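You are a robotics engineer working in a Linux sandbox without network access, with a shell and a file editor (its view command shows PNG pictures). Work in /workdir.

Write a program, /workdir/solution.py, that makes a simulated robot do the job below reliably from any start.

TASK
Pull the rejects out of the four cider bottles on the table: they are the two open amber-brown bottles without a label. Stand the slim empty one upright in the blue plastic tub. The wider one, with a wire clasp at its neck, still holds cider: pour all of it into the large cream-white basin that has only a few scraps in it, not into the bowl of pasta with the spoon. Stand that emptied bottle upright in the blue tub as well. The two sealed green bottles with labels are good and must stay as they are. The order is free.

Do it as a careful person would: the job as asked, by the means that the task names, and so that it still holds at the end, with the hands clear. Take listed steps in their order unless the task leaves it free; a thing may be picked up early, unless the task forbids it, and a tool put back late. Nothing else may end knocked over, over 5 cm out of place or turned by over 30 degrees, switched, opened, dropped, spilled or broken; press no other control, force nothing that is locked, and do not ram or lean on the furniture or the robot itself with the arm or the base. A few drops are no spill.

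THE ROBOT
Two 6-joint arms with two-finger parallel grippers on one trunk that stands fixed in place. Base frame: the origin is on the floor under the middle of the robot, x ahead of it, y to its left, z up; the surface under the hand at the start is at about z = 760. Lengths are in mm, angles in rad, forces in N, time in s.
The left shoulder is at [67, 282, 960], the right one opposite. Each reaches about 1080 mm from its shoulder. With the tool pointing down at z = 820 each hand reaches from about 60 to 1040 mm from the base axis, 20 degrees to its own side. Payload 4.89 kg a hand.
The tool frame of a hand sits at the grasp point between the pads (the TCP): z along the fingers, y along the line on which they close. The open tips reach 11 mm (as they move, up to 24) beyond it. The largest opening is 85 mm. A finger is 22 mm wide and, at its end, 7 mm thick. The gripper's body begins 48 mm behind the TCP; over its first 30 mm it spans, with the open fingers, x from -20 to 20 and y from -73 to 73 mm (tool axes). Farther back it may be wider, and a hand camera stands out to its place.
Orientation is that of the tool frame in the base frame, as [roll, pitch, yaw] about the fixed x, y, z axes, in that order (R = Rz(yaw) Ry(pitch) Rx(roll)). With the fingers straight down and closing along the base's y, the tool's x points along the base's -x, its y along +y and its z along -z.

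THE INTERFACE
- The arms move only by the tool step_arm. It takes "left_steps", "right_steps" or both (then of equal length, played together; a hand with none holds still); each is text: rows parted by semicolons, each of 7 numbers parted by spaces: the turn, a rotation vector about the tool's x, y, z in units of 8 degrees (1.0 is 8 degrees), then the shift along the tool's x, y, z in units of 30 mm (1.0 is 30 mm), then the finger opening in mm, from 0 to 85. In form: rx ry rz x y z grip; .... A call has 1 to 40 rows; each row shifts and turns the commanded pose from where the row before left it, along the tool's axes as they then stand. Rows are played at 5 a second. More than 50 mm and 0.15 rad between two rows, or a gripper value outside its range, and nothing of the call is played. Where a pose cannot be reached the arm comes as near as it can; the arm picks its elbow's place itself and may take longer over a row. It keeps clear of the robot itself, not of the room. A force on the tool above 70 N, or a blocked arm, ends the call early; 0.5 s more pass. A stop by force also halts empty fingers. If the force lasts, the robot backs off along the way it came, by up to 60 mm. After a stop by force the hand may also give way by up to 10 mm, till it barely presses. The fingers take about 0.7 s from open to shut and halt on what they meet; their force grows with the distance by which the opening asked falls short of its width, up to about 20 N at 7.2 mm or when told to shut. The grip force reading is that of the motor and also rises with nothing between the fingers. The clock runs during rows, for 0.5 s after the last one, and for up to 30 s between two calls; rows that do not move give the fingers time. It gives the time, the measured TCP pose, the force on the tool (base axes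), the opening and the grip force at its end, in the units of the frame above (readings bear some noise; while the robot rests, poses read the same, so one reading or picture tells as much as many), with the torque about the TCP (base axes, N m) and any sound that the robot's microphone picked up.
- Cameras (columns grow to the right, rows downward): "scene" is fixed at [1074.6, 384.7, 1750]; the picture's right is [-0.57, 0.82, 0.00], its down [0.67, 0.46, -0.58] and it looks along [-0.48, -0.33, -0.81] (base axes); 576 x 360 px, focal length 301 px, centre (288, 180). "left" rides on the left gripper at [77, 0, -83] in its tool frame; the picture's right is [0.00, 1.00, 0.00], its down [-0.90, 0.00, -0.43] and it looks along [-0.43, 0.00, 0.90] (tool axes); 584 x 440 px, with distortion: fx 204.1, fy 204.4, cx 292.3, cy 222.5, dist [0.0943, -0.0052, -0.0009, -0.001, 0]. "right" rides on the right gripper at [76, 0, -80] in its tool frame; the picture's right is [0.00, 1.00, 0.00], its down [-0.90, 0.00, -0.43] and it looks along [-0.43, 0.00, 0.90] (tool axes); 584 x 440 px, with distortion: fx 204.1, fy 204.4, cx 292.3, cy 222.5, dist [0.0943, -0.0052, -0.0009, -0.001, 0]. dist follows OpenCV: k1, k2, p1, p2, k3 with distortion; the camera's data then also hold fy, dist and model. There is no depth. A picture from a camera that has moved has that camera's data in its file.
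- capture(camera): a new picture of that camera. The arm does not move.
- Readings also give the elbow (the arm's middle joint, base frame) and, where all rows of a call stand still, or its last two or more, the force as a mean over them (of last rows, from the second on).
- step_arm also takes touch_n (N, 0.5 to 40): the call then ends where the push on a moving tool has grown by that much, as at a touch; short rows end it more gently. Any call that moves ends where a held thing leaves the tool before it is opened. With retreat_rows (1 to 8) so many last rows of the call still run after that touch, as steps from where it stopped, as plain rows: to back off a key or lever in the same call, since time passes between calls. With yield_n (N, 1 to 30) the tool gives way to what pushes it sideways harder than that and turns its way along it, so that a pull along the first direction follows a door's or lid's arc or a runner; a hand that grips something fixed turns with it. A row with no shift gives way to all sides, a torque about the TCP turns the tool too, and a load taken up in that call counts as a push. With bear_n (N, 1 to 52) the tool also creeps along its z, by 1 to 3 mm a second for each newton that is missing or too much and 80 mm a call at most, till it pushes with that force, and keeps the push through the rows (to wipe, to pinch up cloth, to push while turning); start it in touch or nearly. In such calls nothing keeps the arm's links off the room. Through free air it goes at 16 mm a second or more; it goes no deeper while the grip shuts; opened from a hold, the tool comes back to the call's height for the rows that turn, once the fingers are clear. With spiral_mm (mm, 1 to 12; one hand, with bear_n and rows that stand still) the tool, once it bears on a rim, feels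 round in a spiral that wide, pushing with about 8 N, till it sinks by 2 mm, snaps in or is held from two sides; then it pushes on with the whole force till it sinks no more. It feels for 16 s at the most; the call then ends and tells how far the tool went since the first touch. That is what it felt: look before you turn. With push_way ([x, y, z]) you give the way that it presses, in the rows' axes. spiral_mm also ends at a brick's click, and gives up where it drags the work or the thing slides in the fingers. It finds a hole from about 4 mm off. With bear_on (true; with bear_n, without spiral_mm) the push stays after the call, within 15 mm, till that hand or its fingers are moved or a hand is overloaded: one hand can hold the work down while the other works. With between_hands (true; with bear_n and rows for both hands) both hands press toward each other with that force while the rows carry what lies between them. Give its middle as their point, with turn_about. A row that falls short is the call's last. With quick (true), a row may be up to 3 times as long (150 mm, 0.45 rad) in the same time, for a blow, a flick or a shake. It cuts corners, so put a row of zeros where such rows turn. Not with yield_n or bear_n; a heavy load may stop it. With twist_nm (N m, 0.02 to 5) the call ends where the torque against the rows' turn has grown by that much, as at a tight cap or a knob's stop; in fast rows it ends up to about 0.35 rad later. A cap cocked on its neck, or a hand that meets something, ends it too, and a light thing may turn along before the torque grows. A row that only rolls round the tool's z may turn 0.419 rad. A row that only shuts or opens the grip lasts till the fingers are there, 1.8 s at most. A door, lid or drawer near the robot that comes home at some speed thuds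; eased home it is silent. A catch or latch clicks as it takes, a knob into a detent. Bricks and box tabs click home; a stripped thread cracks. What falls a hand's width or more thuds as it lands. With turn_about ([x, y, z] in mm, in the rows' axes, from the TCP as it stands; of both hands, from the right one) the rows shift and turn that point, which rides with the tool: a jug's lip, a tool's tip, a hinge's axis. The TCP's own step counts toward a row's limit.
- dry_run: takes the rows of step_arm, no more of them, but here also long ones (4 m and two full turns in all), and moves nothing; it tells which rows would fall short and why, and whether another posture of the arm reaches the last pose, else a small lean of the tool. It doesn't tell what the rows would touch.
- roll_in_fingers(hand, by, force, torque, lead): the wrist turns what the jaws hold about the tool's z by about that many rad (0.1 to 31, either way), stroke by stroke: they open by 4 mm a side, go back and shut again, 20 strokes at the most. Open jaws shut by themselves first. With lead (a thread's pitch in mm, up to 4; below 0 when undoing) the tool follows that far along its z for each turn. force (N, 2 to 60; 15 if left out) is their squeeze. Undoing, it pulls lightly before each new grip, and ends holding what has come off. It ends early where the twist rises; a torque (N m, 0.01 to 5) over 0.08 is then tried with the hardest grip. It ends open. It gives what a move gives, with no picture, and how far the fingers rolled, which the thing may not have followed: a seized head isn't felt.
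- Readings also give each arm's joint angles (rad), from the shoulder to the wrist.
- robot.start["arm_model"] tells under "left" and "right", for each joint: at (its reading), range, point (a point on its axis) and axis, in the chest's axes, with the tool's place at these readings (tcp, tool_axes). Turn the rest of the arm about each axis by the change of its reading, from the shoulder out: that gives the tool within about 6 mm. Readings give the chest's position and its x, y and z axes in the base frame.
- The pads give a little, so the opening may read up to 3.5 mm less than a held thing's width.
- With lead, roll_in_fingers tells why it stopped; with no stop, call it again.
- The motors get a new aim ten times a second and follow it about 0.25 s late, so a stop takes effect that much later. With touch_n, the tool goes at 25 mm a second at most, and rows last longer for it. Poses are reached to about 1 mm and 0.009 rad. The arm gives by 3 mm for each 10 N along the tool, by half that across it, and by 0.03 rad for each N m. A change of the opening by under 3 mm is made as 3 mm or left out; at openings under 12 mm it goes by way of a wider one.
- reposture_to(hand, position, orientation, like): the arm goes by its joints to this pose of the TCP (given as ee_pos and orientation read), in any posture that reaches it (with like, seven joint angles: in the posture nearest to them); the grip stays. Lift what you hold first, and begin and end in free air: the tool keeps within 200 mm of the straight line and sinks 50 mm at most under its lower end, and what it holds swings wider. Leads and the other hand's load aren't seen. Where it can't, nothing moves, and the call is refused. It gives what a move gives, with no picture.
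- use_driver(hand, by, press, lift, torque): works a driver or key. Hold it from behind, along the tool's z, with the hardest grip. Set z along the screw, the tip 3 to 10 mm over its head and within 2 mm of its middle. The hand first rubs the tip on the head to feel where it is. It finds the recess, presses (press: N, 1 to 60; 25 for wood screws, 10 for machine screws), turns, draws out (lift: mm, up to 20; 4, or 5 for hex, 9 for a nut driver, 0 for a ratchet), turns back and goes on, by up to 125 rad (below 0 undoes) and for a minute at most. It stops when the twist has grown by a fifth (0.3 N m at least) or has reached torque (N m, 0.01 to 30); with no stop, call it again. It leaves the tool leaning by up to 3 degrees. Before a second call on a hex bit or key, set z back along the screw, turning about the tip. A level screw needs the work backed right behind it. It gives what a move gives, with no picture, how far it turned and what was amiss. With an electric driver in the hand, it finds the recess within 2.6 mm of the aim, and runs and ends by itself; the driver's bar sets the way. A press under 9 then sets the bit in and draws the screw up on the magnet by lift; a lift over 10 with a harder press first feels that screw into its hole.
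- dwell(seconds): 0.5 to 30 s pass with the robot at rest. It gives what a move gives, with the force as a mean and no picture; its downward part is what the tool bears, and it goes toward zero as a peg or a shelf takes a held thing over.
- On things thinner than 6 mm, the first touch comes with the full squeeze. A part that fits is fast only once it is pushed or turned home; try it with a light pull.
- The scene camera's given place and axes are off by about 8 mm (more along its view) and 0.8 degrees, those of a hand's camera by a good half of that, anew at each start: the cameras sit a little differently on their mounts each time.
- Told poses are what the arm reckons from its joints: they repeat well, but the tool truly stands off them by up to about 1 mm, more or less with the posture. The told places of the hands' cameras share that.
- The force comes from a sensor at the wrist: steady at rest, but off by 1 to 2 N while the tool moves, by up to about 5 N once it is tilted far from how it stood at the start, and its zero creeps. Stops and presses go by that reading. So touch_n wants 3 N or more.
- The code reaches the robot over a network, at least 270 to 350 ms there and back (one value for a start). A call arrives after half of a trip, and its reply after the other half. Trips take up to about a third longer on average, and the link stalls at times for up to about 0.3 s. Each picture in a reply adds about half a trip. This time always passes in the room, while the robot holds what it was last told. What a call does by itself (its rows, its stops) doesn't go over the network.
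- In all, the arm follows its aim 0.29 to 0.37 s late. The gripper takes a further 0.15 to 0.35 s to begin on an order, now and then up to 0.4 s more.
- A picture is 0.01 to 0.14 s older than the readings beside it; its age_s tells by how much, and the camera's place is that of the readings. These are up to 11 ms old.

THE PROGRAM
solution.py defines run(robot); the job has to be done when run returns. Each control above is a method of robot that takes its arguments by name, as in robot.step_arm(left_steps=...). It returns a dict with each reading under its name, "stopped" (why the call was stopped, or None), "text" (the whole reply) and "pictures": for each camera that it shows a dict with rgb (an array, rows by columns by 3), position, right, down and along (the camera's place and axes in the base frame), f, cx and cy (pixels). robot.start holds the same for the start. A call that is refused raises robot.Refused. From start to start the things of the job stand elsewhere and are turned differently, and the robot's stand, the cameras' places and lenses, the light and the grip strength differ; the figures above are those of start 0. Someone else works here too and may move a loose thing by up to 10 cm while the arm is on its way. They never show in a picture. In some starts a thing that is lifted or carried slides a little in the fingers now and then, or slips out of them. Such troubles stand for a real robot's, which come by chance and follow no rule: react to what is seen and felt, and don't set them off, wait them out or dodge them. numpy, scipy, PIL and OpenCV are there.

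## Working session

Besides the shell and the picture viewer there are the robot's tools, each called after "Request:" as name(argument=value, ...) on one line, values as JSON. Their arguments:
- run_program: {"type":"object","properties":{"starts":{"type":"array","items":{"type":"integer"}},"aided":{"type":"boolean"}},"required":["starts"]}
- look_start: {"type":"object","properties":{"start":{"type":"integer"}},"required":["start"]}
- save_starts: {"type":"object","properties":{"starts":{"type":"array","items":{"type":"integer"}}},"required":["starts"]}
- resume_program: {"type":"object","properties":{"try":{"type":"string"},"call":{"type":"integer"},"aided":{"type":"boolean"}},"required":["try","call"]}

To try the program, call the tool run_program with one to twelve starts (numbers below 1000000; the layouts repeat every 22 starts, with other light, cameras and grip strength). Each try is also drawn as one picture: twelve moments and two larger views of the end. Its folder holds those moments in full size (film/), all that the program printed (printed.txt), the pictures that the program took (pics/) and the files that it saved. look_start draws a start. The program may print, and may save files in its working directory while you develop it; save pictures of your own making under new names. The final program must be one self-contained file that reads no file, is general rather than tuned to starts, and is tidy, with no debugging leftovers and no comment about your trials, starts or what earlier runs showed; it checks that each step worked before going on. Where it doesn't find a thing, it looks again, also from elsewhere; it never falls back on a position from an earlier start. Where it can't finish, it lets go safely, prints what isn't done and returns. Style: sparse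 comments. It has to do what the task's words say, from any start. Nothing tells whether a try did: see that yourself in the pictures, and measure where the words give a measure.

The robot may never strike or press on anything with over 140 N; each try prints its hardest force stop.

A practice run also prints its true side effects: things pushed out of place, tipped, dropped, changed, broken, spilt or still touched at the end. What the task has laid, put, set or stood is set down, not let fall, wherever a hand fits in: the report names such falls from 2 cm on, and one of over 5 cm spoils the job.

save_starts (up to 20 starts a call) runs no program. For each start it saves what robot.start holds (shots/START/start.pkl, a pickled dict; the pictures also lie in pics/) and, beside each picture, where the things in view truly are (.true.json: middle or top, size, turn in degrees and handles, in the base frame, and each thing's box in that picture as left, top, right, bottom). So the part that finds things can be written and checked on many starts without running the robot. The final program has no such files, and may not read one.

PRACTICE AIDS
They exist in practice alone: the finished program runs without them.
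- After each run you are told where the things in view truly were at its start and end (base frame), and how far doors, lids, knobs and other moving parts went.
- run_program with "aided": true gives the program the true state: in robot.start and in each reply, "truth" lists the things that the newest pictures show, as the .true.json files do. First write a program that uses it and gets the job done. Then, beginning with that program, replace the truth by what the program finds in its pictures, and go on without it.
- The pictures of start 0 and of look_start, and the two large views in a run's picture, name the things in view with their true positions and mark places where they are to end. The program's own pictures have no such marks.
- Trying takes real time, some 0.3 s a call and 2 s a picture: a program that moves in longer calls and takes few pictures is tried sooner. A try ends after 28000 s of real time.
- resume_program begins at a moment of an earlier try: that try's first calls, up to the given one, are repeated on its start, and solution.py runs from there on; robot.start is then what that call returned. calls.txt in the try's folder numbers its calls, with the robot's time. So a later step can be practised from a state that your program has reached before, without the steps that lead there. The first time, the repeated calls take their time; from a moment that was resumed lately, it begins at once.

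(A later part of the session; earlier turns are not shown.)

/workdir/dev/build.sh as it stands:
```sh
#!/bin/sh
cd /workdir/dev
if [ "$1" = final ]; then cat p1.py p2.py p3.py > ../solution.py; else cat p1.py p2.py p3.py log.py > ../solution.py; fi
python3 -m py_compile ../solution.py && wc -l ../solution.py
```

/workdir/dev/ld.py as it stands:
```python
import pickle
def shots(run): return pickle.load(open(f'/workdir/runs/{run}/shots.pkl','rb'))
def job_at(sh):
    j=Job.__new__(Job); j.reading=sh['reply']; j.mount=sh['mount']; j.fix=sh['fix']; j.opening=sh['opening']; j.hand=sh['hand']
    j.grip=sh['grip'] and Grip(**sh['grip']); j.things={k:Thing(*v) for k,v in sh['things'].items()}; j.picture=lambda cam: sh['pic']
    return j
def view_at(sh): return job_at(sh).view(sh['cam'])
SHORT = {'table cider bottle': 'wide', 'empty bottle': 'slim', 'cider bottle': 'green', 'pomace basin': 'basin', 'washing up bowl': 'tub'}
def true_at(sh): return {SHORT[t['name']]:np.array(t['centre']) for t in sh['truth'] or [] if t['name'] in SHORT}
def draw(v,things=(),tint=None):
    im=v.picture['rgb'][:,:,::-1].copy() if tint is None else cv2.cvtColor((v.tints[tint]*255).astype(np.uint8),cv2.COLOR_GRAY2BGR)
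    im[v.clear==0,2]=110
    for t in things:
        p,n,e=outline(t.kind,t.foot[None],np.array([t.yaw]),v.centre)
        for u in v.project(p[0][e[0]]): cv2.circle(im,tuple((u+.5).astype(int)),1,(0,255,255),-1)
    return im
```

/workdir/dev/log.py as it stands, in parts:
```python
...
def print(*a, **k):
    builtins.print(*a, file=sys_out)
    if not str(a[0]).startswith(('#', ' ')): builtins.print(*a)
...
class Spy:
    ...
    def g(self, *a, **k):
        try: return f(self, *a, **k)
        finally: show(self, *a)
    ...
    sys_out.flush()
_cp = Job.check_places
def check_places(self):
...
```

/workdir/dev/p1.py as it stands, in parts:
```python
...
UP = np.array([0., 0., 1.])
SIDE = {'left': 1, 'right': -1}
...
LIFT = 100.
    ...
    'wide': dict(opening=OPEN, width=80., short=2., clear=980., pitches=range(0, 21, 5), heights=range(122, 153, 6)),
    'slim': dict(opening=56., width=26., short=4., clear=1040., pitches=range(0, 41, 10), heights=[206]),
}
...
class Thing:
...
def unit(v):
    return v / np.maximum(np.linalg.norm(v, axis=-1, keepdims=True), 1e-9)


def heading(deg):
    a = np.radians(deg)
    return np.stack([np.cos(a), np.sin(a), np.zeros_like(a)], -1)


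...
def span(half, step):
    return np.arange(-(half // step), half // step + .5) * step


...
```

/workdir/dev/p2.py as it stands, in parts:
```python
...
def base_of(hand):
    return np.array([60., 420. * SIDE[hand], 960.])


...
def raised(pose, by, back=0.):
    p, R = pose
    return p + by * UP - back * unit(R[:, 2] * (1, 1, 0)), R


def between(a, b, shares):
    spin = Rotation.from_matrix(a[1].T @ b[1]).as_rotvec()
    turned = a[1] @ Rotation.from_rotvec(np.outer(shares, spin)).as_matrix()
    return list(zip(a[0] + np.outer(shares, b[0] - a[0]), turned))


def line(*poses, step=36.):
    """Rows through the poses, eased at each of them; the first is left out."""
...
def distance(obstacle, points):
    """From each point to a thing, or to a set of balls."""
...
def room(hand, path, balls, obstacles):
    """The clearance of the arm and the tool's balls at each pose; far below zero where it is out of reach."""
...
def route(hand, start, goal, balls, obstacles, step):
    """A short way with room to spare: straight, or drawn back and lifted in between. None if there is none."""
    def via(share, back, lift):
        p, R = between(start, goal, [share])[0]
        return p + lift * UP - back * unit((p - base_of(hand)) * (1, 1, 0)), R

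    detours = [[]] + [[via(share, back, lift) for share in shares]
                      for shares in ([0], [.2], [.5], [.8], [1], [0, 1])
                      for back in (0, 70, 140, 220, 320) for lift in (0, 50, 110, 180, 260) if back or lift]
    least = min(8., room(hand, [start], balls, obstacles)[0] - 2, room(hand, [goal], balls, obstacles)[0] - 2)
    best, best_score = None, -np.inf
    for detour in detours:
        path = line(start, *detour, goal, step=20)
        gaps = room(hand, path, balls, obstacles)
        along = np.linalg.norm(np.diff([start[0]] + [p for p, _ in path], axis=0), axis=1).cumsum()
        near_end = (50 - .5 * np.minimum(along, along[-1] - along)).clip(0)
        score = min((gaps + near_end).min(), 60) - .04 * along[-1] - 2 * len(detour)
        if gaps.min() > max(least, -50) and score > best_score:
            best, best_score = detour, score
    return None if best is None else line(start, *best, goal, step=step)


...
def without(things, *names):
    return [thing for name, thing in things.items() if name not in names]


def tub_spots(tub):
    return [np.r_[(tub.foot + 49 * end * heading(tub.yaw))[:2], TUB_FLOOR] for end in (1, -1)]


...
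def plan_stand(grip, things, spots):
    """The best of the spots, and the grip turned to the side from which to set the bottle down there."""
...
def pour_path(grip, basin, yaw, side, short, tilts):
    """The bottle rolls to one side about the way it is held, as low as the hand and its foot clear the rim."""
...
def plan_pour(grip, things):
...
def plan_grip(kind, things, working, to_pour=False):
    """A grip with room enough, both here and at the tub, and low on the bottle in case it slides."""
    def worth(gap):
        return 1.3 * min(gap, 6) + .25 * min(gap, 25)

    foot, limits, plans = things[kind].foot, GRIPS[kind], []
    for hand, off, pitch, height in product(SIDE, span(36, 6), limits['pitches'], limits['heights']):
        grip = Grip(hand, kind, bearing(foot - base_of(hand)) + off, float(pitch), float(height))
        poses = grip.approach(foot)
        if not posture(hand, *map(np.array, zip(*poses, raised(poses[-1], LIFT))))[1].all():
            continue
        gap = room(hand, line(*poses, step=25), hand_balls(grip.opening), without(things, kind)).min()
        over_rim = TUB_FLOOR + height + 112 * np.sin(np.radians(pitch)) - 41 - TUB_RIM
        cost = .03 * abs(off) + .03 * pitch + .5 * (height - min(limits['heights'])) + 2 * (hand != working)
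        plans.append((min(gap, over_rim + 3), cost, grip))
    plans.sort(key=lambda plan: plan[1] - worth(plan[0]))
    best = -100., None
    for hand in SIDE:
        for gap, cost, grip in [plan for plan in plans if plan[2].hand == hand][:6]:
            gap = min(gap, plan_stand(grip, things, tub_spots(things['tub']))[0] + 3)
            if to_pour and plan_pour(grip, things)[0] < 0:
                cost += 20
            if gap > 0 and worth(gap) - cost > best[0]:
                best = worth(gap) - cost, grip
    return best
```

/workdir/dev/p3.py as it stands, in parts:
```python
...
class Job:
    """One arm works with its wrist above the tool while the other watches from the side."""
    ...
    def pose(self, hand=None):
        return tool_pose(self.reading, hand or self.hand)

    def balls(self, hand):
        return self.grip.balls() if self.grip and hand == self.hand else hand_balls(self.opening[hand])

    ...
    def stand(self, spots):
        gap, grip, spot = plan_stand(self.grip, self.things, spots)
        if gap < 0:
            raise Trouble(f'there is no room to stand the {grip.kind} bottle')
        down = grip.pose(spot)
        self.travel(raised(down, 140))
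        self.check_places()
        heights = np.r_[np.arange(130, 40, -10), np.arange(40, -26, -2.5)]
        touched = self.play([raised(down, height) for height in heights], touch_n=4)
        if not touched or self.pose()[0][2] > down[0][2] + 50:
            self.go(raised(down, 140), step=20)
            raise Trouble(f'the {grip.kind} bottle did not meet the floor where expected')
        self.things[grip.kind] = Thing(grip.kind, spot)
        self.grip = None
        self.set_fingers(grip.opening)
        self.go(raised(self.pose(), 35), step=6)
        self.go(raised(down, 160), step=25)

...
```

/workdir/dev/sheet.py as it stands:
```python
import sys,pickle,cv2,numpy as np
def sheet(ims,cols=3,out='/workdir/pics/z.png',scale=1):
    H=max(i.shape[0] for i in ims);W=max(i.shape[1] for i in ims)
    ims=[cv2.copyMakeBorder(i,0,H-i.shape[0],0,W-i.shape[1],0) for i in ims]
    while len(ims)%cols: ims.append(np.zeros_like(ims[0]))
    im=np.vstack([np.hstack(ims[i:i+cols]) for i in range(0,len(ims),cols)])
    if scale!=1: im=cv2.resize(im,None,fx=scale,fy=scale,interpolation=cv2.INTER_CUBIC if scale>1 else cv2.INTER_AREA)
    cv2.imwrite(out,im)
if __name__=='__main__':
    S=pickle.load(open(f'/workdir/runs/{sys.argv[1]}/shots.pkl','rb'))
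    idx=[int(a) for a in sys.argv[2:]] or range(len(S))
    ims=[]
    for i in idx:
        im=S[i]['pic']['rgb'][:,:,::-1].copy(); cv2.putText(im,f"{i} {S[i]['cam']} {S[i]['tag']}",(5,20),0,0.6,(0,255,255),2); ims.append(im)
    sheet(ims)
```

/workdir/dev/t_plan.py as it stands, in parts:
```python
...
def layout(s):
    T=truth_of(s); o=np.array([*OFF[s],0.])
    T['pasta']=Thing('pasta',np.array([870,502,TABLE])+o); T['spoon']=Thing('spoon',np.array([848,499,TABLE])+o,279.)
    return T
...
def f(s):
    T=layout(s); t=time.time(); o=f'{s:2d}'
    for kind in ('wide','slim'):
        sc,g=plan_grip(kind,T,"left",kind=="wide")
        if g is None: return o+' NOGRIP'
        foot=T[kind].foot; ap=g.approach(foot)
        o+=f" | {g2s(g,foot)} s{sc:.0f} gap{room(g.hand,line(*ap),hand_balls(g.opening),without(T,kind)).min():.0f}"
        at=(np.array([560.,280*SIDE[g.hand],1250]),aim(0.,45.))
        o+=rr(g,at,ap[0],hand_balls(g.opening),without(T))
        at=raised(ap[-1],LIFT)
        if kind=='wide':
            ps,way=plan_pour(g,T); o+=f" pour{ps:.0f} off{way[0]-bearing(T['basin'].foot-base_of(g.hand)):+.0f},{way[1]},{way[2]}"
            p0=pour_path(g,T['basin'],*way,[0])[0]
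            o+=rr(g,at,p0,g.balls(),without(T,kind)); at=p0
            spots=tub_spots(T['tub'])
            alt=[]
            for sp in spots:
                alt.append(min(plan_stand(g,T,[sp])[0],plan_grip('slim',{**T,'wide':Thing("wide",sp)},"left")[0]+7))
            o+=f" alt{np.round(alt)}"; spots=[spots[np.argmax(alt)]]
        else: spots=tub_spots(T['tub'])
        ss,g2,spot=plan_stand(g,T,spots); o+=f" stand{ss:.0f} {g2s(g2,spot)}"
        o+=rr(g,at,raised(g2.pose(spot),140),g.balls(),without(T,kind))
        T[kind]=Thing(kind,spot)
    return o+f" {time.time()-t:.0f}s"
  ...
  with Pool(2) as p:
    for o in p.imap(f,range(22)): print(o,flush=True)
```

```bash
cd /workdir/dev; timeout 560 python3 t_plan.py | cut -c1-210
```

```text
 0 | l off+0 p20 h128 s6 gap7[12:97] pour25 off+0,1,0[51:15] alt[20. 20.] stand20 l off+0 p20 h128[18:4] | l off+6 p10 h206 s14 gap27[12:124] stand25 l off-8 p10 h206[19:9] 7s
 1 | l off+6 p20 h128 s6 gap7[12:100] pour25 off+0,1,0[50:15] alt[20. 19.] stand20 l off+0 p20 h128[18:4] | l off-6 p0 h206 s14 gap26[13:111] stand25 l off+0 p0 h206[36:9] 7s
 2 | l off+0 p20 h128 s6 gap7[14:126] pour25 off+0,1,0[43:15] alt[20. 20.] stand20 l off+0 p20 h128[25:4] | l off+12 p20 h206 s13 gap39[14:129] stand24 l off+24 p20 h206[18:9] 6s
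 3 | l off+6 p20 h128 s6 gap7[12:116] pour25 off+0,1,0[40:15] alt[20. 20.] stand20 l off+0 p20 h128[19:4] | l off-18 p0 h206 s14 gap32[13:114] stand23 l off+40 p0 h206[19:9] 6s
 4 | l off-36 p20 h128 s4 gap6[15:126] pour25 off+0,1,0[37:12] alt[19. 20.] stand20 l off+0 p20 h128[20:4] | l off-24 p0 h206 s13 gap28[13:118] stand25 l off+0 p0 h206[36:9] 7s
 5 | l off+6 p20 h128 s6 gap7[12:74] pour25 off+0,1,0NOROUTE alt[20. 20.] stand20 l off+0 p20 h128[23:4] | l off+12 p10 h206 s13 gap35[14:133] stand24 l off+16 p10 h206[17:9] 7s
 6 | l off+12 p20 h128 s6 gap7[12:126] pour25 off+0,1,0[40:15] alt[20. 19.] stand20 l off+0 p20 h128[21:4] | l off+0 p10 h206 s14 gap24[17:129] stand25 l off+0 p10 h206[22:9] 6s
 7 | l off+0 p20 h128 s6 gap7[12:74] pour25 off+0,1,0[49:15] alt[20. 20.] stand20 l off+0 p20 h128[17:4] | l off+0 p10 h206 s14 gap27[10:130] stand25 l off+0 p10 h206[14:9] 7s
 8 | l off+0 p5 h122 s10 gap14[19:124] pour25 off+0,1,0[59:24] alt[5. 5.] stand5 l off+0 p5 h122[16:4] | l off+0 p0 h206 s14 gap42[12:136] stand25 l off+0 p0 h206[14:9] 8s
 9 | l off+6 p20 h128 s6 gap7[12:126] pour25 off+0,1,0[40:15] alt[18. 16.] stand20 l off+0 p20 h128[20:4] | l off+30 p10 h206 s11 gap17[14:138] stand24 l off+32 p10 h206[15:9] 6s
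10 | l off+0 p15 h122 s13 gap33[18:124] pour25 off+0,1,0[52:24] alt[20. 19.] stand20 l off+0 p15 h122[22:4] | l off-36 p10 h206 s13 gap25[15:125] stand25 l off+0 p10 h206[34:9] 6s
11 | l off+6 p20 h128 s6 gap7[14:121] pour25 off+0,1,0[40:15] alt[20. 19.] stand20 l off+0 p20 h128[22:4] | l off+18 p10 h206 s13 gap27[15:131] stand25 l off+0 p10 h206NOROUTE 8s
12 | l off+6 p20 h128 s6 gap7[14:126] pour20 off+0,1,50[38:12] alt[20. 18.] stand20 l off+0 p20 h128[19:4] | l off-6 p10 h206 s13 gap21[14:120] stand25 l off+0 p10 h206[36:9] 6s
13 | l off+0 p0 h134 s4 gap16[19:130] pour25 off+0,1,0[50:24] alt[7. 7.] stand7 l off+0 p0 h134[16:4] | l off-6 p0 h206 s14 gap25[12:112] stand25 l off+0 p0 h206[34:9] 9s
14 | l off+0 p15 h122 s13 gap33[17:124] pour25 off+0,1,0[49:22] alt[20. 20.] stand20 l off+0 p15 h122[22:4] | l off-12 p0 h206 s14 gap47[14:124] stand22 l off+48 p0 h206[20:9] 6s
15 | l off+36 p20 h122 s7 gap5[13:37] pour25 off+0,1,0[42:11] alt[20. 20.] stand20 l off+0 p20 h122[19:4] | l off+12 p20 h206 s13 gap39[12:134] stand23 l off+32 p20 h206[16:9] 9s
16 | l off+0 p10 h122 s12 gap23[17:124] pour25 off-9,1,0[58:24] alt[15. 14.] stand15 l off+16 p10 h122[21:4] | r off+0 p0 h206 s11 gap51[12:158] stand18 r off+40 p0 h206[15:9] 6s
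17 | l off+6 p20 h128 s6 gap7[12:126] pour25 off+0,1,0[41:15] alt[20. 17.] stand20 l off+0 p20 h128[23:4] | l off+24 p20 h206 s13 gap28[14:125] stand25 l off+0 p20 h206[27:9] 6s
18 | l off+12 p20 h128 s6 gap7[12:89] pour25 off+0,1,0[47:15] alt[19. 20.] stand20 l off+0 p20 h128[19:4] | l off+24 p10 h206 s13 gap31[14:128] stand23 l off+48 p10 h206[14:9] 8s
19 | l off+6 p20 h128 s6 gap7[14:122] pour22 off-9,1,25[43:15] alt[19. 20.] stand20 l off+0 p20 h128[20:4] | l off-24 p0 h206 s13 gap37[15:128] stand25 l off+0 p0 h206[15:9] 6s
20 | l off+6 p20 h128 s6 gap7[14:86] pour25 off+0,1,0[49:15] alt[20. 20.] stand20 l off+0 p20 h128[22:4] | l off+12 p10 h206 s13 gap39[14:135] stand24 l off+32 p10 h206[17:9] 8s
21 | l off+0 p20 h128 s6 gap7[14:115] pour25 off+0,1,0[44:11] alt[20. 17.] stand20 l off+0 p20 h128[18:4] | l off-12 p0 h206 s14 gap25[14:111] stand25 l off+0 p0 h206[35:9] 7s
```

```bash
cd /workdir/dev; cat > t6.py <<'E'
src=open('t_plan.py').read(); exec(src[:src.index('def g2s')])
def dbg(g,a,b,obs,names):
    def via(share, back, lift):
        p, R = between(a, b, [share])[0]
        return p + lift * UP - back * unit((p - base_of(g.hand)) * (1, 1, 0)), R
    print('ends',room(g.hand,[a,b],g.balls(),obs),a[0],b[0])
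    res=[]
    for shares in ([0], [.2], [.5], [.8], [1], [0, 1],[.2,.8],[0,.5],[0,.5,1]):
        for back in (0, 70, 140, 220, 320):
            for lift in (0, 50, 110, 180, 260):
                L=line(a,*[via(s,back,lift) for s in shares],b,step=20); gp=room(g.hand,L,g.balls(),obs); i=gp.argmin()
                who=names[np.argmin([room(g.hand,[L[i]],g.balls(),[o])[0] for o in obs])]
                res.append((round(gp.min(),1),shares,back,lift,i,len(L),who))
    for r in sorted(res,key=lambda r:-r[0])[:6]: print(r)
T=layout(5); sc,g=plan_grip('wide',T,'left',True); ps,way=plan_pour(g,T)
dbg(g,raised(g.pose(T['wide'].foot),LIFT),pour_path(g,T['basin'],*way,[0])[0],without(T,'wide'),[k for k in T if k!='wide'])
T=layout(11); sp=tub_spots(T['tub'])
for w in sp:
    T['wide']=Thing('wide',w); sc,g=plan_grip('slim',T,'left'); ss,g2,spot=plan_stand(g,T,sp)
    dbg(g,raised(g.pose(T['slim'].foot),LIFT),raised(g2.pose(spot),140),without(T,'slim'),[k for k in T if k!='slim'])
E
python3 t6.py
```

```text
ends [20.44454939 24.        ] [942.0018925  288.08698521 988.        ] [ 510.03621915 -349.49904937 1063.        ]
(np.float64(14.8), [0, 0.5], 70, 260, np.int64(1), 67, 'spoon')
(np.float64(6.9), [0], 140, 260, np.int64(2), 63, 'spoon')
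(np.float64(6.9), [0, 1], 140, 260, np.int64(2), 76, 'spoon')
(np.float64(6.9), [0, 0.5], 140, 260, np.int64(2), 66, 'spoon')
(np.float64(6.9), [0, 0.5, 1], 140, 260, np.int64(2), 76, 'spoon')
(np.float64(0.1), [0], 140, 180, np.int64(3), 58, 'spoon')
ends [44.52201685  9.        ] [ 962.01635706   32.36137088 1066.        ] [ 592.85686436  169.52112763 1112.        ]
(np.float64(9.0), [0.2, 0.8], 70, 260, np.int64(49), 50, 'tub')
(np.float64(9.0), [0.2, 0.8], 140, 260, np.int64(51), 52, 'tub')
(np.float64(9.0), [0, 0.5], 140, 260, np.int64(44), 45, 'tub')
(np.float64(9.0), [0, 0.5], 220, 260, np.int64(47), 48, 'tub')
(np.float64(2.3), [0.8], 0, 260, np.int64(32), 42, 'wide')
(np.float64(-2.9), [0.5], 140, 260, np.int64(19), 42, 'wide')
ends [46.70267396  9.        ] [ 962.42071237   30.21430683 1066.        ] [ 692.97936941  150.21765058 1112.        ]
(np.float64(9.0), [0], 0, 50, np.int64(21), 22, 'tub')
(np.float64(9.0), [0], 70, 50, np.int64(21), 22, 'tub')
(np.float64(9.0), [0], 70, 110, np.int64(23), 24, 'tub')
(np.float64(9.0), [0], 70, 180, np.int64(29), 30, 'tub')
(np.float64(9.0), [0], 140, 50, np.int64(22), 23, 'tub')
(np.float64(9.0), [0], 140, 110, np.int64(25), 26, 'tub')
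```

```bash
cd /workdir/dev; python3 - <<'E'
s=open('p2.py').read()
a=s.index("    detours = [[]] +"); b=s.index("    least = min(8.")
s=s[:a]+'''    detours = [[]]
    for back, lift in list(product((0, 70, 140, 220, 320), (0, 50, 110, 180, 260, 330)))[1:]:
        detours += [[via(share, back, lift) for share in shares]
                    for shares in ([0], [.2], [.5], [.8], [1], [0, 1], [0, .5], [.2, .8], [.5, 1])]
        if back and lift:
            detours.append([via(0, 0, lift), via(.5, back, lift), via(1, 0, lift)])
'''+s[b:]
open('p2.py','w').write(s)
s=open('p3.py').read()
s=s.replace("raised(down, 140)","raised(down, 160)").replace("np.arange(130, 40, -10)","np.arange(150, 40, -10)")
open('p3.py','w').write(s)
s=open('t_plan.py').read()
s=s.replace("raised(g2.pose(spot),140)","raised(g2.pose(spot),160)")
s=s.replace("alt.append(min(plan_stand(g,T,[sp])[0],plan_grip('slim',{**T,'wide':Thing(\"wide\",sp)},\"left\")[0]+7))","alt.append(2*plan_stand(g,T,[sp])[0]+plan_grip('slim',{**T,'wide':Thing('wide',sp)},'left')[0])")
s=s.replace("    T=layout(s); t=time.time(); o=f'{s:2d}'","""    T=layout(s%22); t=time.time(); o=f'{s:2d}'
    if s>=22:
        rng=np.random.default_rng(s); k=('wide','slim','tub','basin')[s//22%4-1]; Rr={'wide':40,'slim':30,'tub':135,'basin':130}[k]
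        for _ in range(200):
            f0=T[k].foot+rng.uniform(40,100)*heading(rng.uniform(0,360))
            if f0[0]>500+Rr*.6 and all(distance(x,(f0+60*UP)[None])[0]>Rr+12 for n,x in T.items() if n!=k and n!='spoon'): T[k]=replace(T[k],foot=f0); o+=f' {k}{f0[:2].round()}'; break""")
s=s.replace("range(22)","range(int(sys.argv[1]),int(sys.argv[2]))")
open('t_plan.py','w').write(s)
E
timeout 570 python3 t_plan.py 0 66 > plan.txt; awk '{print}' plan.txt | grep -E "NO|pour-|stand-|\| r " | cut -c1-220; wc -l plan.txt; sed -n '6p;12p' plan.txt
```

```text
27 wide[968. 195.] NOGRIP
35 wide[1197.  431.] NOGRIP
44 slim[911. 118.] | l off+0 p20 h128 s6 gap7[12:97] pour25 off+0,1,0[45:16] alt[52. 49.] stand20 l off+0 p20 h128[22:24] | r off+0 p0 h206 s12 gap26[17:114] stand25 r off+0 p0 h206[17:29] 9s
46 slim[984.  37.] | l off+0 p20 h128 s6 gap7[14:126] pour25 off+0,1,0[43:15] alt[52. 52.] stand20 l off+0 p20 h128[22:24] | r off+0 p0 h206 s12 gap28[16:138] stand25 r off+0 p0 h206[15:29] 8s
50 slim[ 897. -252.] | l off+12 p20 h128 s6 gap7[12:126] pour25 off+0,1,0[40:15] alt[52. 52.] stand20 l off+0 p20 h128[20:24] | r off+0 p0 h206 s12 gap48[10:206] stand25 r off+0 p0 h206[27:29] 8s
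51 slim[884. 145.] | l off+0 p20 h128 s6 gap7[12:74] pour25 off+0,1,0[47:16] alt[52. 51.] stand20 l off+0 p20 h128[20:24] | r off+6 p0 h206 s12 gap26[17:158] stand25 r off+0 p0 h206[15:27] 8s
53 slim[915.  10.] | l off+6 p20 h128 s6 gap7[12:126] pour25 off+0,1,0[48:20] alt[47. 47.] stand20 l off+0 p20 h128[20:24] | r off+0 p20 h206 s7 gap7[14:115] stand25 r off+0 p20 h206[15:18] 7s
55 slim[1028.  -33.] | l off+6 p20 h128 s6 gap7[14:121] pour25 off+0,1,0[40:15] alt[-60. -60.] stand20 l off+0 p20 h128[22:24] NOGRIP
56 slim[995. -29.] | l off+6 p20 h128 s6 gap7[14:126] pour20 off+0,1,50[38:12] alt[51. 48.] stand20 l off+0 p20 h128[20:24] | r off-6 p0 h206 s11 gap20[15:108] stand25 r off+0 p0 h206[34:29] 7s
61 slim[952. -14.] | l off+6 p20 h128 s6 gap7[12:126] pour25 off+0,1,0[41:15] alt[51. 50.] stand20 l off+0 p20 h128[22:24] | r off-30 p0 h206 s11 gap23[16:109] stand25 r off+0 p0 h206[28:29] 8s
63 slim[1003.  -51.] | l off+6 p20 h128 s6 gap7[14:122] pour22 off-9,1,25[43:15] alt[49. 48.] stand20 l off+0 p20 h128[24:24] | r off-24 p0 h206 s9 gap17[16:129] stand25 r off+0 p0 h206[16:29] 7s
66 plan.txt
 5 | l off+6 p20 h128 s6 gap7[12:74] pour25 off+0,1,0[45:15] alt[53. 54.] stand20 l off+0 p20 h128[20:24] | l off-6 p0 h206 s14 gap38[13:116] stand25 l off-8 p0 h206[17:27] 9s
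11 | l off+6 p20 h128 s6 gap7[14:121] pour25 off+0,1,0[40:15] alt[53. 52.] stand20 l off+0 p20 h128[22:24] | l off+18 p10 h206 s13 gap27[15:131] stand25 l off+0 p10 h206[33:29] 7s
```

```bash
cd /workdir/dev; python3 - <<'E'
s=open('p1.py').read()
s=s.replace("pitches=range(0, 41, 10)","pitches=range(0, 61, 10)")
open('p1.py','w').write(s)
s=open('p2.py').read()
s=s.replace("product(SIDE, span(36, 6), limits['pitches']","product(SIDE, span(66, 6), limits['pitches']")
s=s.replace("cost = .03 * abs(off) + .03 * pitch + .5 * (height - min(limits['heights'])) + 2 * (hand != working)",
"cost = (off / 30) ** 2 + (pitch / 25) ** 2 + .5 * (height - min(limits['heights'])) + 2 * (hand != working)")
open('p2.py','w').write(s)
s=open('log.py').read()
s=s[:s.index("_cp = Job.check_places")]
open('log.py','w').write(s)
s=open('t_plan.py').read()
s=s.replace("range(int(sys.argv[1]),int(sys.argv[2]))","eval(sys.argv[1])")
open('t_plan.py','w').write(s)
E
timeout 570 python3 t_plan.py "list(range(22))+[27,35,55,53,63]" | sed -E 's/alt\[[^]]*\]//' | cut -c1-200; ./build.sh
```

```text
 0 | l off+6 p20 h128 s6 gap7[12:83] pour25 off+0,1,0[45:16]  stand20 l off+0 p20 h128[18:24] | l off+6 p10 h206 s14 gap27[12:124] stand25 l off-8 p10 h206[20:28] 8s
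 1 | l off+12 p20 h128 s6 gap8[12:87] pour25 off+0,1,0[43:15]  stand20 l off+0 p20 h128[18:24] | l off-6 p0 h206 s14 gap26[13:111] stand25 l off+0 p0 h206[36:29] 9s
 2 | l off+6 p20 h128 s6 gap7[14:122] pour25 off+0,1,0[43:15]  stand20 l off+0 p20 h128[20:24] | l off-18 p0 h206 s14 gap25[13:115] stand25 l off+0 p0 h206[14:17] 8s
 3 | l off+12 p20 h128 s6 gap8[12:103] pour25 off+0,1,0[40:15]  stand20 l off+0 p20 h128[16:24] | l off+0 p0 h206 s14 gap29[13:113] stand25 l off+0 p0 h206[14:25] 8s
 4 | l off-42 p20 h128 s4 gap7[15:126] pour25 off+0,1,0[38:12]  stand20 l off+0 p20 h128[20:24] | l off-24 p0 h206 s13 gap28[13:118] stand25 l off+0 p0 h206[42:29] 8s
 5 | l off+12 p20 h128 s6 gap8[12:61] pour25 off+0,1,0[45:15]  stand20 l off+0 p20 h128[20:24] | l off-6 p0 h206 s14 gap38[13:116] stand25 l off-8 p0 h206[17:27] 8s
 6 | l off+12 p20 h128 s6 gap7[12:126] pour25 off+0,1,0[40:15]  stand20 l off+0 p20 h128[20:24] | l off+0 p10 h206 s14 gap24[17:129] stand25 l off+0 p10 h206[32:29] 8s
 7 | l off+6 p20 h128 s6 gap7[12:61] pour25 off+0,1,0[47:16]  stand20 l off+0 p20 h128[16:24] | l off+0 p10 h206 s14 gap27[10:130] stand25 l off+0 p10 h206[14:27] 7s
 8 | l off+0 p5 h122 s10 gap14[19:124] pour25 off+0,1,0[51:24]  stand5 l off+0 p5 h122[16:24] | l off+0 p0 h206 s14 gap42[12:136] stand25 l off+0 p0 h206[13:29] 8s
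 9 | l off+12 p20 h128 s6 gap8[12:126] pour25 off+0,1,0[48:20]  stand20 l off+0 p20 h128[20:24] | l off+30 p10 h206 s11 gap17[14:138] stand24 l off+32 p10 h206[11:24] 8s
10 | l off+0 p15 h122 s13 gap33[18:124] pour25 off+0,1,0[49:24]  stand20 l off+0 p15 h122[22:24] | l off+30 p20 h206 s12 gap41[12:125] stand25 l off+0 p20 h206[31:29] 7s
11 | l off+12 p20 h128 s6 gap7[14:108] pour25 off+0,1,0[36:11]  stand20 l off+0 p20 h128[22:24] | l off+18 p10 h206 s14 gap27[15:131] stand25 l off+0 p10 h206[33:29] 7s
12 | l off+12 p20 h128 s6 gap7[14:120] pour20 off+0,1,50[38:12]  stand20 l off+0 p20 h128[20:24] | l off-6 p10 h206 s13 gap21[14:120] stand25 l off+0 p10 h206[30:29] 7s
13 | l off+0 p0 h134 s4 gap16[19:130] pour25 off+0,1,0[45:24]  stand7 l off+0 p0 h134[16:24] | l off-6 p0 h206 s14 gap25[12:112] stand25 l off+0 p0 h206[34:29] 7s
14 | l off+0 p15 h122 s13 gap33[17:124] pour25 off+0,1,0[50:22]  stand20 l off+0 p15 h122[18:24] | l off+0 p0 h206 s14 gap60[14:130] stand25 l off+0 p0 h206[15:29] 8s
15 | l off+36 p20 h122 s6 gap5[13:37] pour25 off+0,1,0[44:20]  stand20 l off+0 p20 h122[20:24] | l off+12 p20 h206 s13 gap39[12:134] stand23 l off+32 p20 h206[13:28] 8s
16 | l off+0 p10 h122 s12 gap23[17:124] pour25 off-9,1,0[53:24]  stand14 l off+0 p10 h122[21:24] | l off-6 p0 h206 s14 gap31[15:112] stand25 l off+0 p0 h206[37:29] 8s
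17 | l off+12 p20 h128 s6 gap8[12:126] pour25 off+0,1,0[41:15]  stand20 l off+0 p20 h128[22:24] | l off+24 p20 h206 s13 gap28[14:125] stand25 l off+0 p20 h206[27:16] 8s
18 | l off+12 p20 h128 s6 gap7[12:89] pour25 off+0,1,0[40:15]  stand20 l off+0 p20 h128[20:24] | l off+24 p10 h206 s13 gap31[14:128] stand23 l off+48 p10 h206[14:28] 8s
19 | l off+12 p20 h128 s6 gap7[14:109] pour22 off-9,1,25[40:11]  stand20 l off+0 p20 h128[20:24] | l off-18 p10 h206 s14 gap32[15:125] stand25 l off+0 p10 h206[14:14] 8s
20 | l off+6 p20 h128 s6 gap7[14:86] pour25 off+0,1,0[42:15]  stand20 l off+0 p20 h128[18:24] | l off-6 p0 h206 s14 gap28[14:117] stand25 l off+0 p0 h206[15:21] 7s
21 | l off+6 p20 h128 s6 gap7[14:101] pour25 off+0,1,0[43:15]  stand20 l off+0 p20 h128[18:24] | l off-12 p0 h206 s14 gap25[14:111] stand25 l off+0 p0 h206[35:29] 8s
27 wide[968. 195.] NOGRIP
35 wide[1197.  431.] NOGRIP
55 slim[1028.  -33.] | l off+12 p20 h128 s6 gap7[14:108] pour25 off+0,1,0[36:11]  stand20 l off+0 p20 h128[22:24] NOGRIP
53 slim[915.  10.] | l off+12 p20 h128 s6 gap8[12:126] pour25 off+0,1,0[48:20]  stand20 l off+0 p20 h128[20:24] | r off+0 p20 h206 s7 gap7[14:115] stand25 r off+0 p20 h206[15:18] 8s
63 slim[1003.  -51.] | l off+12 p20 h128 s6 gap7[14:109] pour22 off-9,1,25[40:11]  stand20 l off+0 p20 h128[24:24] | r off-24 p0 h206 s10 gap17[16:129] stand25 r off+0 p0 h206[16:29] 7s
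1083 ../solution.py
```

Request:
run_program(starts=[7,8,11,15,17,18,20,21,24], aided=true)

```text
start 7: the program ran to its end; ended at 204 s after 75 calls; force stops 0; side effects: none; picture: runs/013_start7/film.png
truly, at the start (base frame, mm): empty bottle middle [875.0, 91.0, 879.0], turned -96.0 degrees; washing up bowl middle [629.0, 118.0, 807.0], turned 85.0 degrees; table cider bottle middle [944.0, 338.0, 885.0], turned -90.0 degrees; pomace basin middle [610.0, -210.0, 811.0], turned -90.0 degrees; cider bottle middle [838.0, 225.0, 908.0], turned 75.0 degrees; cider bottle middle [949.0, -63.0, 908.0], turned 164.0 degrees
truly, at the end (base frame, mm): empty bottle middle [629.0, 170.0, 885.0], turned -94.0 degrees; washing up bowl middle [630.0, 116.0, 807.0], turned 85.0 degrees; table cider bottle middle [621.0, 68.0, 891.0], turned -131.0 degrees; pomace basin middle [610.0, -210.0, 811.0], turned -90.0 degrees; cider bottle middle [838.0, 225.0, 908.0], turned 75.0 degrees; cider bottle middle [949.0, -63.0, 908.0], turned 164.0 degrees; table cider bottle wire bail middle [621.0, 68.0, 1019.0], turned to 0.0 degrees (shut 0.0, open 105.0)
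truly, parts that move: table cider bottle wire bail turns from 0 (shut) to 105 (open) degrees: 0 at the start, 0 to 0 on the way, 0 at the end
Done.
real 779

start 8: the program ran to its end; ended at 209 s after 78 calls; force stops 0; side effects: none; picture: runs/013_start8/film.png
truly, at the start (base frame, mm): empty bottle middle [900.0, 19.0, 879.0], turned 60.0 degrees; washing up bowl middle [654.0, -27.0, 808.0], turned -95.0 degrees; table cider bottle middle [1090.0, 460.0, 885.0], turned 136.0 degrees; pomace basin middle [620.0, -344.0, 811.0], turned -176.0 degrees; cider bottle middle [862.0, 177.0, 908.0], turned -23.0 degrees; cider bottle middle [860.0, -100.0, 908.0], turned 30.0 degrees
truly, at the end (base frame, mm): empty bottle middle [653.0, -74.0, 886.0], turned 85.0 degrees; washing up bowl middle [655.0, -25.0, 808.0], turned -95.0 degrees; table cider bottle middle [660.0, 28.0, 891.0], turned 100.0 degrees; pomace basin middle [620.0, -344.0, 811.0], turned -176.0 degrees; cider bottle middle [862.0, 177.0, 908.0], turned -23.0 degrees; cider bottle middle [860.0, -100.0, 908.0], turned 30.0 degrees; table cider bottle wire bail middle [660.0, 29.0, 1019.0], turned to 0.0 degrees (shut 0.0, open 105.0)
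truly, parts that move: table cider bottle wire bail turns from 0 (shut) to 105 (open) degrees: 0 at the start, 0 to 0 on the way, 0 at the end
Found elsewhere: pasta
Done.
real 799

start 11: the program ran to its end; ended at 205 s after 74 calls; force stops 0; side effects: none; picture: runs/013_start11/film.png
truly, at the start (base frame, mm): empty bottle middle [966.0, 32.0, 879.0], turned -174.0 degrees; washing up bowl middle [645.0, 161.0, 808.0], turned -8.0 degrees; table cider bottle middle [994.0, 288.0, 885.0], turned -90.0 degrees; pomace basin middle [679.0, -288.0, 811.0], turned 99.0 degrees; cider bottle middle [948.0, 144.0, 908.0], turned -23.0 degrees; cider bottle middle [979.0, -108.0, 908.0], turned 25.0 degrees
truly, at the end (base frame, mm): empty bottle middle [595.0, 165.0, 886.0], turned 176.0 degrees; washing up bowl middle [652.0, 161.0, 807.0], turned -7.0 degrees; table cider bottle middle [698.0, 150.0, 891.0], turned -103.0 degrees; pomace basin middle [679.0, -288.0, 811.0], turned 99.0 degrees; cider bottle middle [948.0, 144.0, 908.0], turned -23.0 degrees; cider bottle middle [979.0, -108.0, 908.0], turned 25.0 degrees; table cider bottle wire bail middle [699.0, 150.0, 1019.0], turned to 0.0 degrees (shut 0.0, open 105.0)
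truly, parts that move: table cider bottle wire bail turns from 0 (shut) to 105 (open) degrees: 0 at the start, 0 to 0 on the way, 0 at the end
Done.
real 807

start 15: the program ran to its end; ended at 205 s after 74 calls; force stops 0; side effects: none; picture: runs/013_start15/film.png
truly, at the start (base frame, mm): empty bottle middle [852.0, 8.0, 879.0], turned 40.0 degrees; washing up bowl middle [651.0, 122.0, 807.0], turned 87.0 degrees; table cider bottle middle [944.0, 338.0, 885.0], turned -90.0 degrees; pomace basin middle [605.0, -187.0, 811.0], turned -2.0 degrees; cider bottle middle [831.0, 160.0, 908.0], turned 89.0 degrees; cider bottle middle [920.0, -100.0, 908.0], turned -90.0 degrees; table fork middle [591.0, 388.0, 768.0], turned -85.0 degrees; check place mat middle [636.0, 184.0, 762.0], its own corners [[489.0, 412.0, 762.0], [494.0, -30.0, 762.0], [779.0, -34.0, 763.0], [775.0, 402.0, 762.0]], 100% lying open
truly, at the end (base frame, mm): empty bottle middle [647.0, 75.0, 885.0], turned 70.0 degrees; washing up bowl middle [651.0, 129.0, 807.0], turned 87.0 degrees; table cider bottle middle [659.0, 173.0, 891.0], turned -131.0 degrees; pomace basin middle [605.0, -187.0, 811.0], turned -2.0 degrees; cider bottle middle [831.0, 160.0, 908.0], turned 89.0 degrees; cider bottle middle [920.0, -100.0, 908.0], turned -90.0 degrees; table cider bottle wire bail middle [660.0, 174.0, 1019.0], turned to 0.0 degrees (shut 0.0, open 105.0)
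truly, parts that move: table cider bottle wire bail turns from 0 (shut) to 105 (open) degrees: 0 at the start, 0 to 0 on the way, 0 at the end
Done.
real 749

start 17: the program ran to its end; ended at 200 s after 74 calls; force stops 0; side effects: none; picture: runs/013_start17/film.png
truly, at the start (base frame, mm): empty bottle middle [886.0, -13.0, 879.0], turned 146.0 degrees; washing up bowl middle [652.0, 96.0, 807.0], turned 6.0 degrees; table cider bottle middle [944.0, 288.0, 885.0], turned -90.0 degrees; pomace basin middle [633.0, -332.0, 811.0], turned 23.0 degrees; cider bottle middle [899.0, 110.0, 908.0], turned 46.0 degrees; cider bottle middle [860.0, -119.0, 908.0], turned 1.0 degrees; table fork middle [591.0, 338.0, 768.0], turned -85.0 degrees
truly, at the end (base frame, mm): empty bottle middle [607.0, 91.0, 885.0], turned 119.0 degrees; washing up bowl middle [657.0, 96.0, 807.0], turned 6.0 degrees; table cider bottle middle [706.0, 102.0, 891.0], turned -149.0 degrees; pomace basin middle [633.0, -332.0, 811.0], turned 23.0 degrees; cider bottle middle [899.0, 110.0, 908.0], turned 46.0 degrees; cider bottle middle [860.0, -119.0, 908.0], turned 1.0 degrees; table cider bottle wire bail middle [706.0, 102.0, 1019.0], turned to 0.0 degrees (shut 0.0, open 105.0)
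truly, parts that move: table cider bottle wire bail turns from 0 (shut) to 105 (open) degrees: 0 at the start, 0 to 0 on the way, 0 at the end
Done.
real 687

start 18: the program ran to its end; ended at 220 s after 84 calls; force stops 0; side effects: none; picture: runs/013_start18/film.png
truly, at the start (base frame, mm): empty bottle middle [892.0, -14.0, 879.0], turned 42.0 degrees; washing up bowl middle [648.0, 52.0, 807.0], turned -80.0 degrees; table cider bottle middle [944.0, 238.0, 885.0], turned -90.0 degrees; pomace basin middle [658.0, -280.0, 811.0], turned -2.0 degrees; cider bottle middle [871.0, 109.0, 908.0], turned -137.0 degrees; cider bottle middle [870.0, -163.0, 908.0], turned -11.0 degrees; table fork middle [591.0, 288.0, 768.0], turned -85.0 degrees; check place mat middle [636.0, 84.0, 762.0], its own corners [[489.0, 312.0, 762.0], [493.0, -130.0, 762.0], [779.0, -135.0, 763.0], [775.0, 301.0, 762.0]], 100% lying open
truly, at the end (base frame, mm): empty bottle middle [653.0, 4.0, 885.0], turned 59.0 degrees; washing up bowl middle [648.0, 61.0, 807.0], turned -80.0 degrees; table cider bottle middle [640.0, 107.0, 891.0], turned -118.0 degrees; pomace basin middle [658.0, -280.0, 811.0], turned -2.0 degrees; cider bottle middle [871.0, 109.0, 908.0], turned -137.0 degrees; cider bottle middle [870.0, -163.0, 908.0], turned -11.0 degrees; table cider bottle wire bail middle [640.0, 107.0, 1019.0], turned to 0.0 degrees (shut 0.0, open 105.0)
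truly, parts that move: table cider bottle wire bail turns from 0 (shut) to 105 (open) degrees: 0 at the start, 0 to 0 on the way, 0 at the end
Found elsewhere: pasta
Done.
real 836

start 20: the program ran to its end; ended at 224 s after 135 calls; force stops 0; side effects: none; picture: runs/013_start20/film.png
truly, at the start (base frame, mm): empty bottle middle [951.0, 26.0, 879.0], turned -69.0 degrees; washing up bowl middle [647.0, 132.0, 807.0], turned 84.0 degrees; table cider bottle middle [994.0, 288.0, 885.0], turned -90.0 degrees; pomace basin middle [650.0, -238.0, 811.0], turned 93.0 degrees; cider bottle middle [923.0, 172.0, 908.0], turned 180.0 degrees; cider bottle middle [920.0, -111.0, 908.0], turned -170.0 degrees
truly, at the end (base frame, mm): empty bottle middle [951.0, 26.0, 879.0], turned -69.0 degrees; washing up bowl middle [647.0, 132.0, 807.0], turned 84.0 degrees; table cider bottle middle [994.0, 288.0, 885.0], turned -90.0 degrees; pomace basin middle [650.0, -238.0, 811.0], turned 93.0 degrees; cider bottle middle [923.0, 172.0, 908.0], turned 180.0 degrees; cider bottle middle [920.0, -111.0, 908.0], turned -170.0 degrees; table cider bottle wire bail middle [994.0, 288.0, 1013.0], turned to 0.0 degrees (shut 0.0, open 105.0)
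truly, parts that move: table cider bottle wire bail turns from 0 (shut) to 105 (open) degrees: 0 at the start, 0 to 0 on the way, 0 at the end
Found elsewhere: wide
Trying again: there is no room to take the wide bottle
Trying again: there is no room to take the wide bottle
Trying again: there is no room to take the wide bottle
Found elsewhere: green 1
Found elsewhere: green 1, green 2
Found elsewhere: wide
Found elsewhere: wide
Found elsewhere: slim
Found elsewhere: slim
Found elsewhere: slim
Found elsewhere: slim
Found elsewhere: green 2
Found elsewhere: green 2
Found elsewhere: green 2
Found elsewhere: green 2
Not done: pour the cider into the basin; stand the wide bottle in the tub; stand the slim bottle in the tub
real 572

start 21: the program ran to its end; ended at 210 s after 74 calls; force stops 0; side effects: none; picture: runs/013_start21/film.png
truly, at the start (base frame, mm): empty bottle middle [950.0, 14.0, 879.0], turned -103.0 degrees; washing up bowl middle [679.0, 57.0, 807.0], turned 7.0 degrees; table cider bottle middle [994.0, 338.0, 885.0], turned -90.0 degrees; pomace basin middle [662.0, -248.0, 811.0], turned 89.0 degrees; cider bottle middle [912.0, 186.0, 908.0], turned 116.0 degrees; cider bottle middle [970.0, -100.0, 908.0], turned -90.0 degrees
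truly, at the end (base frame, mm): empty bottle middle [629.0, 52.0, 885.0], turned -100.0 degrees; washing up bowl middle [686.0, 58.0, 807.0], turned 7.0 degrees; table cider bottle middle [733.0, 65.0, 891.0], turned -102.0 degrees; pomace basin middle [662.0, -248.0, 811.0], turned 89.0 degrees; cider bottle middle [912.0, 186.0, 908.0], turned 116.0 degrees; cider bottle middle [970.0, -100.0, 908.0], turned -90.0 degrees; table cider bottle wire bail middle [733.0, 66.0, 1019.0], turned to 0.0 degrees (shut 0.0, open 105.0)
truly, parts that move: table cider bottle wire bail turns from 0 (shut) to 105 (open) degrees: 0 at the start, 0 to 0 on the way, 0 at the end
Done.
real 764

start 24: the program ran to its end; ended at 215 s after 85 calls; force stops 0; side effects: none; picture: runs/013_start24/film.png
truly, at the start (base frame, mm): empty bottle middle [901.0, -7.0, 879.0], turned -18.0 degrees; washing up bowl middle [709.0, 103.0, 807.0], turned 79.0 degrees; table cider bottle middle [994.0, 338.0, 885.0], turned -90.0 degrees; pomace basin middle [631.0, -304.0, 811.0], turned 8.0 degrees; cider bottle middle [919.0, 164.0, 908.0], turned -35.0 degrees; cider bottle middle [970.0, -100.0, 908.0], turned -90.0 degrees; table fork middle [641.0, 388.0, 768.0], turned -85.0 degrees; check place mat middle [686.0, 184.0, 762.0], its own corners [[539.0, 412.0, 762.0], [544.0, -30.0, 762.0], [829.0, -35.0, 763.0], [825.0, 402.0, 762.0]], 100% lying open
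truly, at the end (base frame, mm): empty bottle middle [700.0, 57.0, 885.0], turned -9.0 degrees; washing up bowl middle [710.0, 106.0, 807.0], turned 79.0 degrees; table cider bottle middle [721.0, 154.0, 891.0], turned -114.0 degrees; pomace basin middle [631.0, -304.0, 811.0], turned 8.0 degrees; cider bottle middle [919.0, 164.0, 908.0], turned -35.0 degrees; cider bottle middle [970.0, -100.0, 908.0], turned -90.0 degrees; table cider bottle wire bail middle [721.0, 154.0, 1019.0], turned to 0.0 degrees (shut 0.0, open 105.0)
truly, parts that move: table cider bottle wire bail turns from 0 (shut) to 105 (open) degrees: 0 at the start, 0 to 0 on the way, 0 at the end
Found elsewhere: green 1
Found elsewhere: green 1
Done.
real 769
```

```bash
cd /workdir/dev; grep -E "things|fits" ../runs/013_start20/log.txt | head -8 | cut -c1-200; for s in 8 18 24; do grep -E "things" ../runs/013_start$s/log.txt | head -3| cut -c1-200; done
cat > t2.py <<'E'
exec(open('p1.py').read()+open('p2.py').read()+open('p3.py').read()+open('ld.py').read())
from sheet import sheet
S=shots('013_start20'); print(S[5]['fix'])
j=job_at(S[5]); V=[view_at(S[i]) for i in (5,6,7)]
sheet([draw(v,j.things.values()) for v in V]+[draw(v,[],'amber') for v in V],3)
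E
python3 t2.py
```

```text
   things basin(650,-237 0.71) pasta(922,451 0.55) tub(648,131,84d 0.89) spoon(901,447,280d 0.49) green 1(927,172 0.41) green 2(922,-112 0.41) slim(954,24 0.72) wide(994,285 0.48)
   fits ba 0.56 pa 0.44 tu 0.75 sp 0.40 gr 0.17 gr 0.29 sl 0.52 wi 0.26
   fits ba 0.63 pa 0.38 tu 0.75 sp 0.36 gr 0.22 gr 0.26 sl 0.43 wi 0.27
   fits ba 0.64 pa 0.31 tu 0.76 sp 0.24 gr 0.18 gr 0.26 sl 0.43 wi 0.35
   things basin(650,-237 0.71) pasta(922,451 0.55) tub(648,131,84d 0.89) spoon(901,447,280d 0.49) green 1(927,172 0.41) green 2(922,-112 0.41) slim(954,24 0.72) wide(1124,263 0.35)
   fits ba 0.62 pa 0.30 tu 0.76 sp 0.25 gr 0.19 gr 0.25 sl 0.41 wi 0.32
   fits ba 0.62 pa 0.55 tu 0.82 sp 0.49 gr 0.25 gr 0.27 sl 0.52 wi 0.26
   things basin(650,-237 0.71) pasta(922,451 0.55) tub(648,131,84d 0.89) spoon(901,447,280d 0.49) green 1(927,172 0.41) green 2(922,-112 0.41) slim(954,24 0.72) wide(1155,307 0.34)
   things basin(624,-342 0.77) pasta(867,443 0.54) tub(657,-27,85d 0.87) spoon(841,436,285d 0.32) green 1(859,-101 0.46) green 2(864,174 0.39) slim(900,16 0.68) wide(1097,461 0.50)
   things basin(624,-342 0.77) pasta(874,462 0.48) tub(657,-27,85d 0.87) spoon(847,458,279d 0.44) green 1(859,-101 0.46) green 2(864,174 0.39) slim(900,16 0.68) wide(1097,461 0.50)
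   things basin(624,-342 0.77) pasta(874,462 0.48) tub(657,-27,85d 0.87) spoon(847,458,279d 0.44) green 1(859,-101 0.46) green 2(864,174 0.39) slim(655,-76 0.66) wide(661,28 0.71)
   things basin(655,-278 0.72) pasta(867,403 0.55) tub(645,52,99d 0.88) spoon(843,398,281d 0.49) green 1(869,108 0.42) green 2(867,-163 0.36) slim(888,-15 0.64) wide(939,234 0.52)
   things basin(655,-278 0.72) pasta(857,386 0.42) tub(645,52,99d 0.88) spoon(833,380,286d 0.44) green 1(869,108 0.42) green 2(867,-163 0.36) slim(888,-15 0.64) wide(942,238 0.52)
   things basin(655,-278 0.72) pasta(860,402 0.46) tub(645,52,99d 0.88) spoon(846,400,279d 0.54) green 1(869,108 0.42) green 2(867,-163 0.36) slim(653,3 0.00) wide(637,100 0.00)
   things basin(633,-301 0.61) pasta(923,505 0.57) tub(710,102,78d 0.85) spoon(897,499,282d 0.45) green 1(919,162 0.44) green 2(970,-99 0.38) slim(902,-7 0.75) wide(997,336 0.57)
   things basin(633,-301 0.61) pasta(923,505 0.57) tub(710,102,78d 0.85) spoon(897,499,282d 0.45) green 1(909,132 0.47) green 2(970,-99 0.38) slim(902,-7 0.75) wide(996,335 0.57)
   things basin(633,-301 0.61) pasta(923,505 0.57) tub(710,102,78d 0.85) spoon(897,499,282d 0.45) green 1(920,161 0.48) green 2(970,-99 0.38) slim(902,-7 0.75) wide(720,150 0.00)
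{'left': array([-1.6743033 , -5.28135957, -0.82065972, -0.05935263]), 'right': array([-2.59514764, -0.7455106 , -3.26034247,  0.04133861]), 'scene': array([ -7.59871683,   3.47010572, -13.57394494,   0.26843939])}
```

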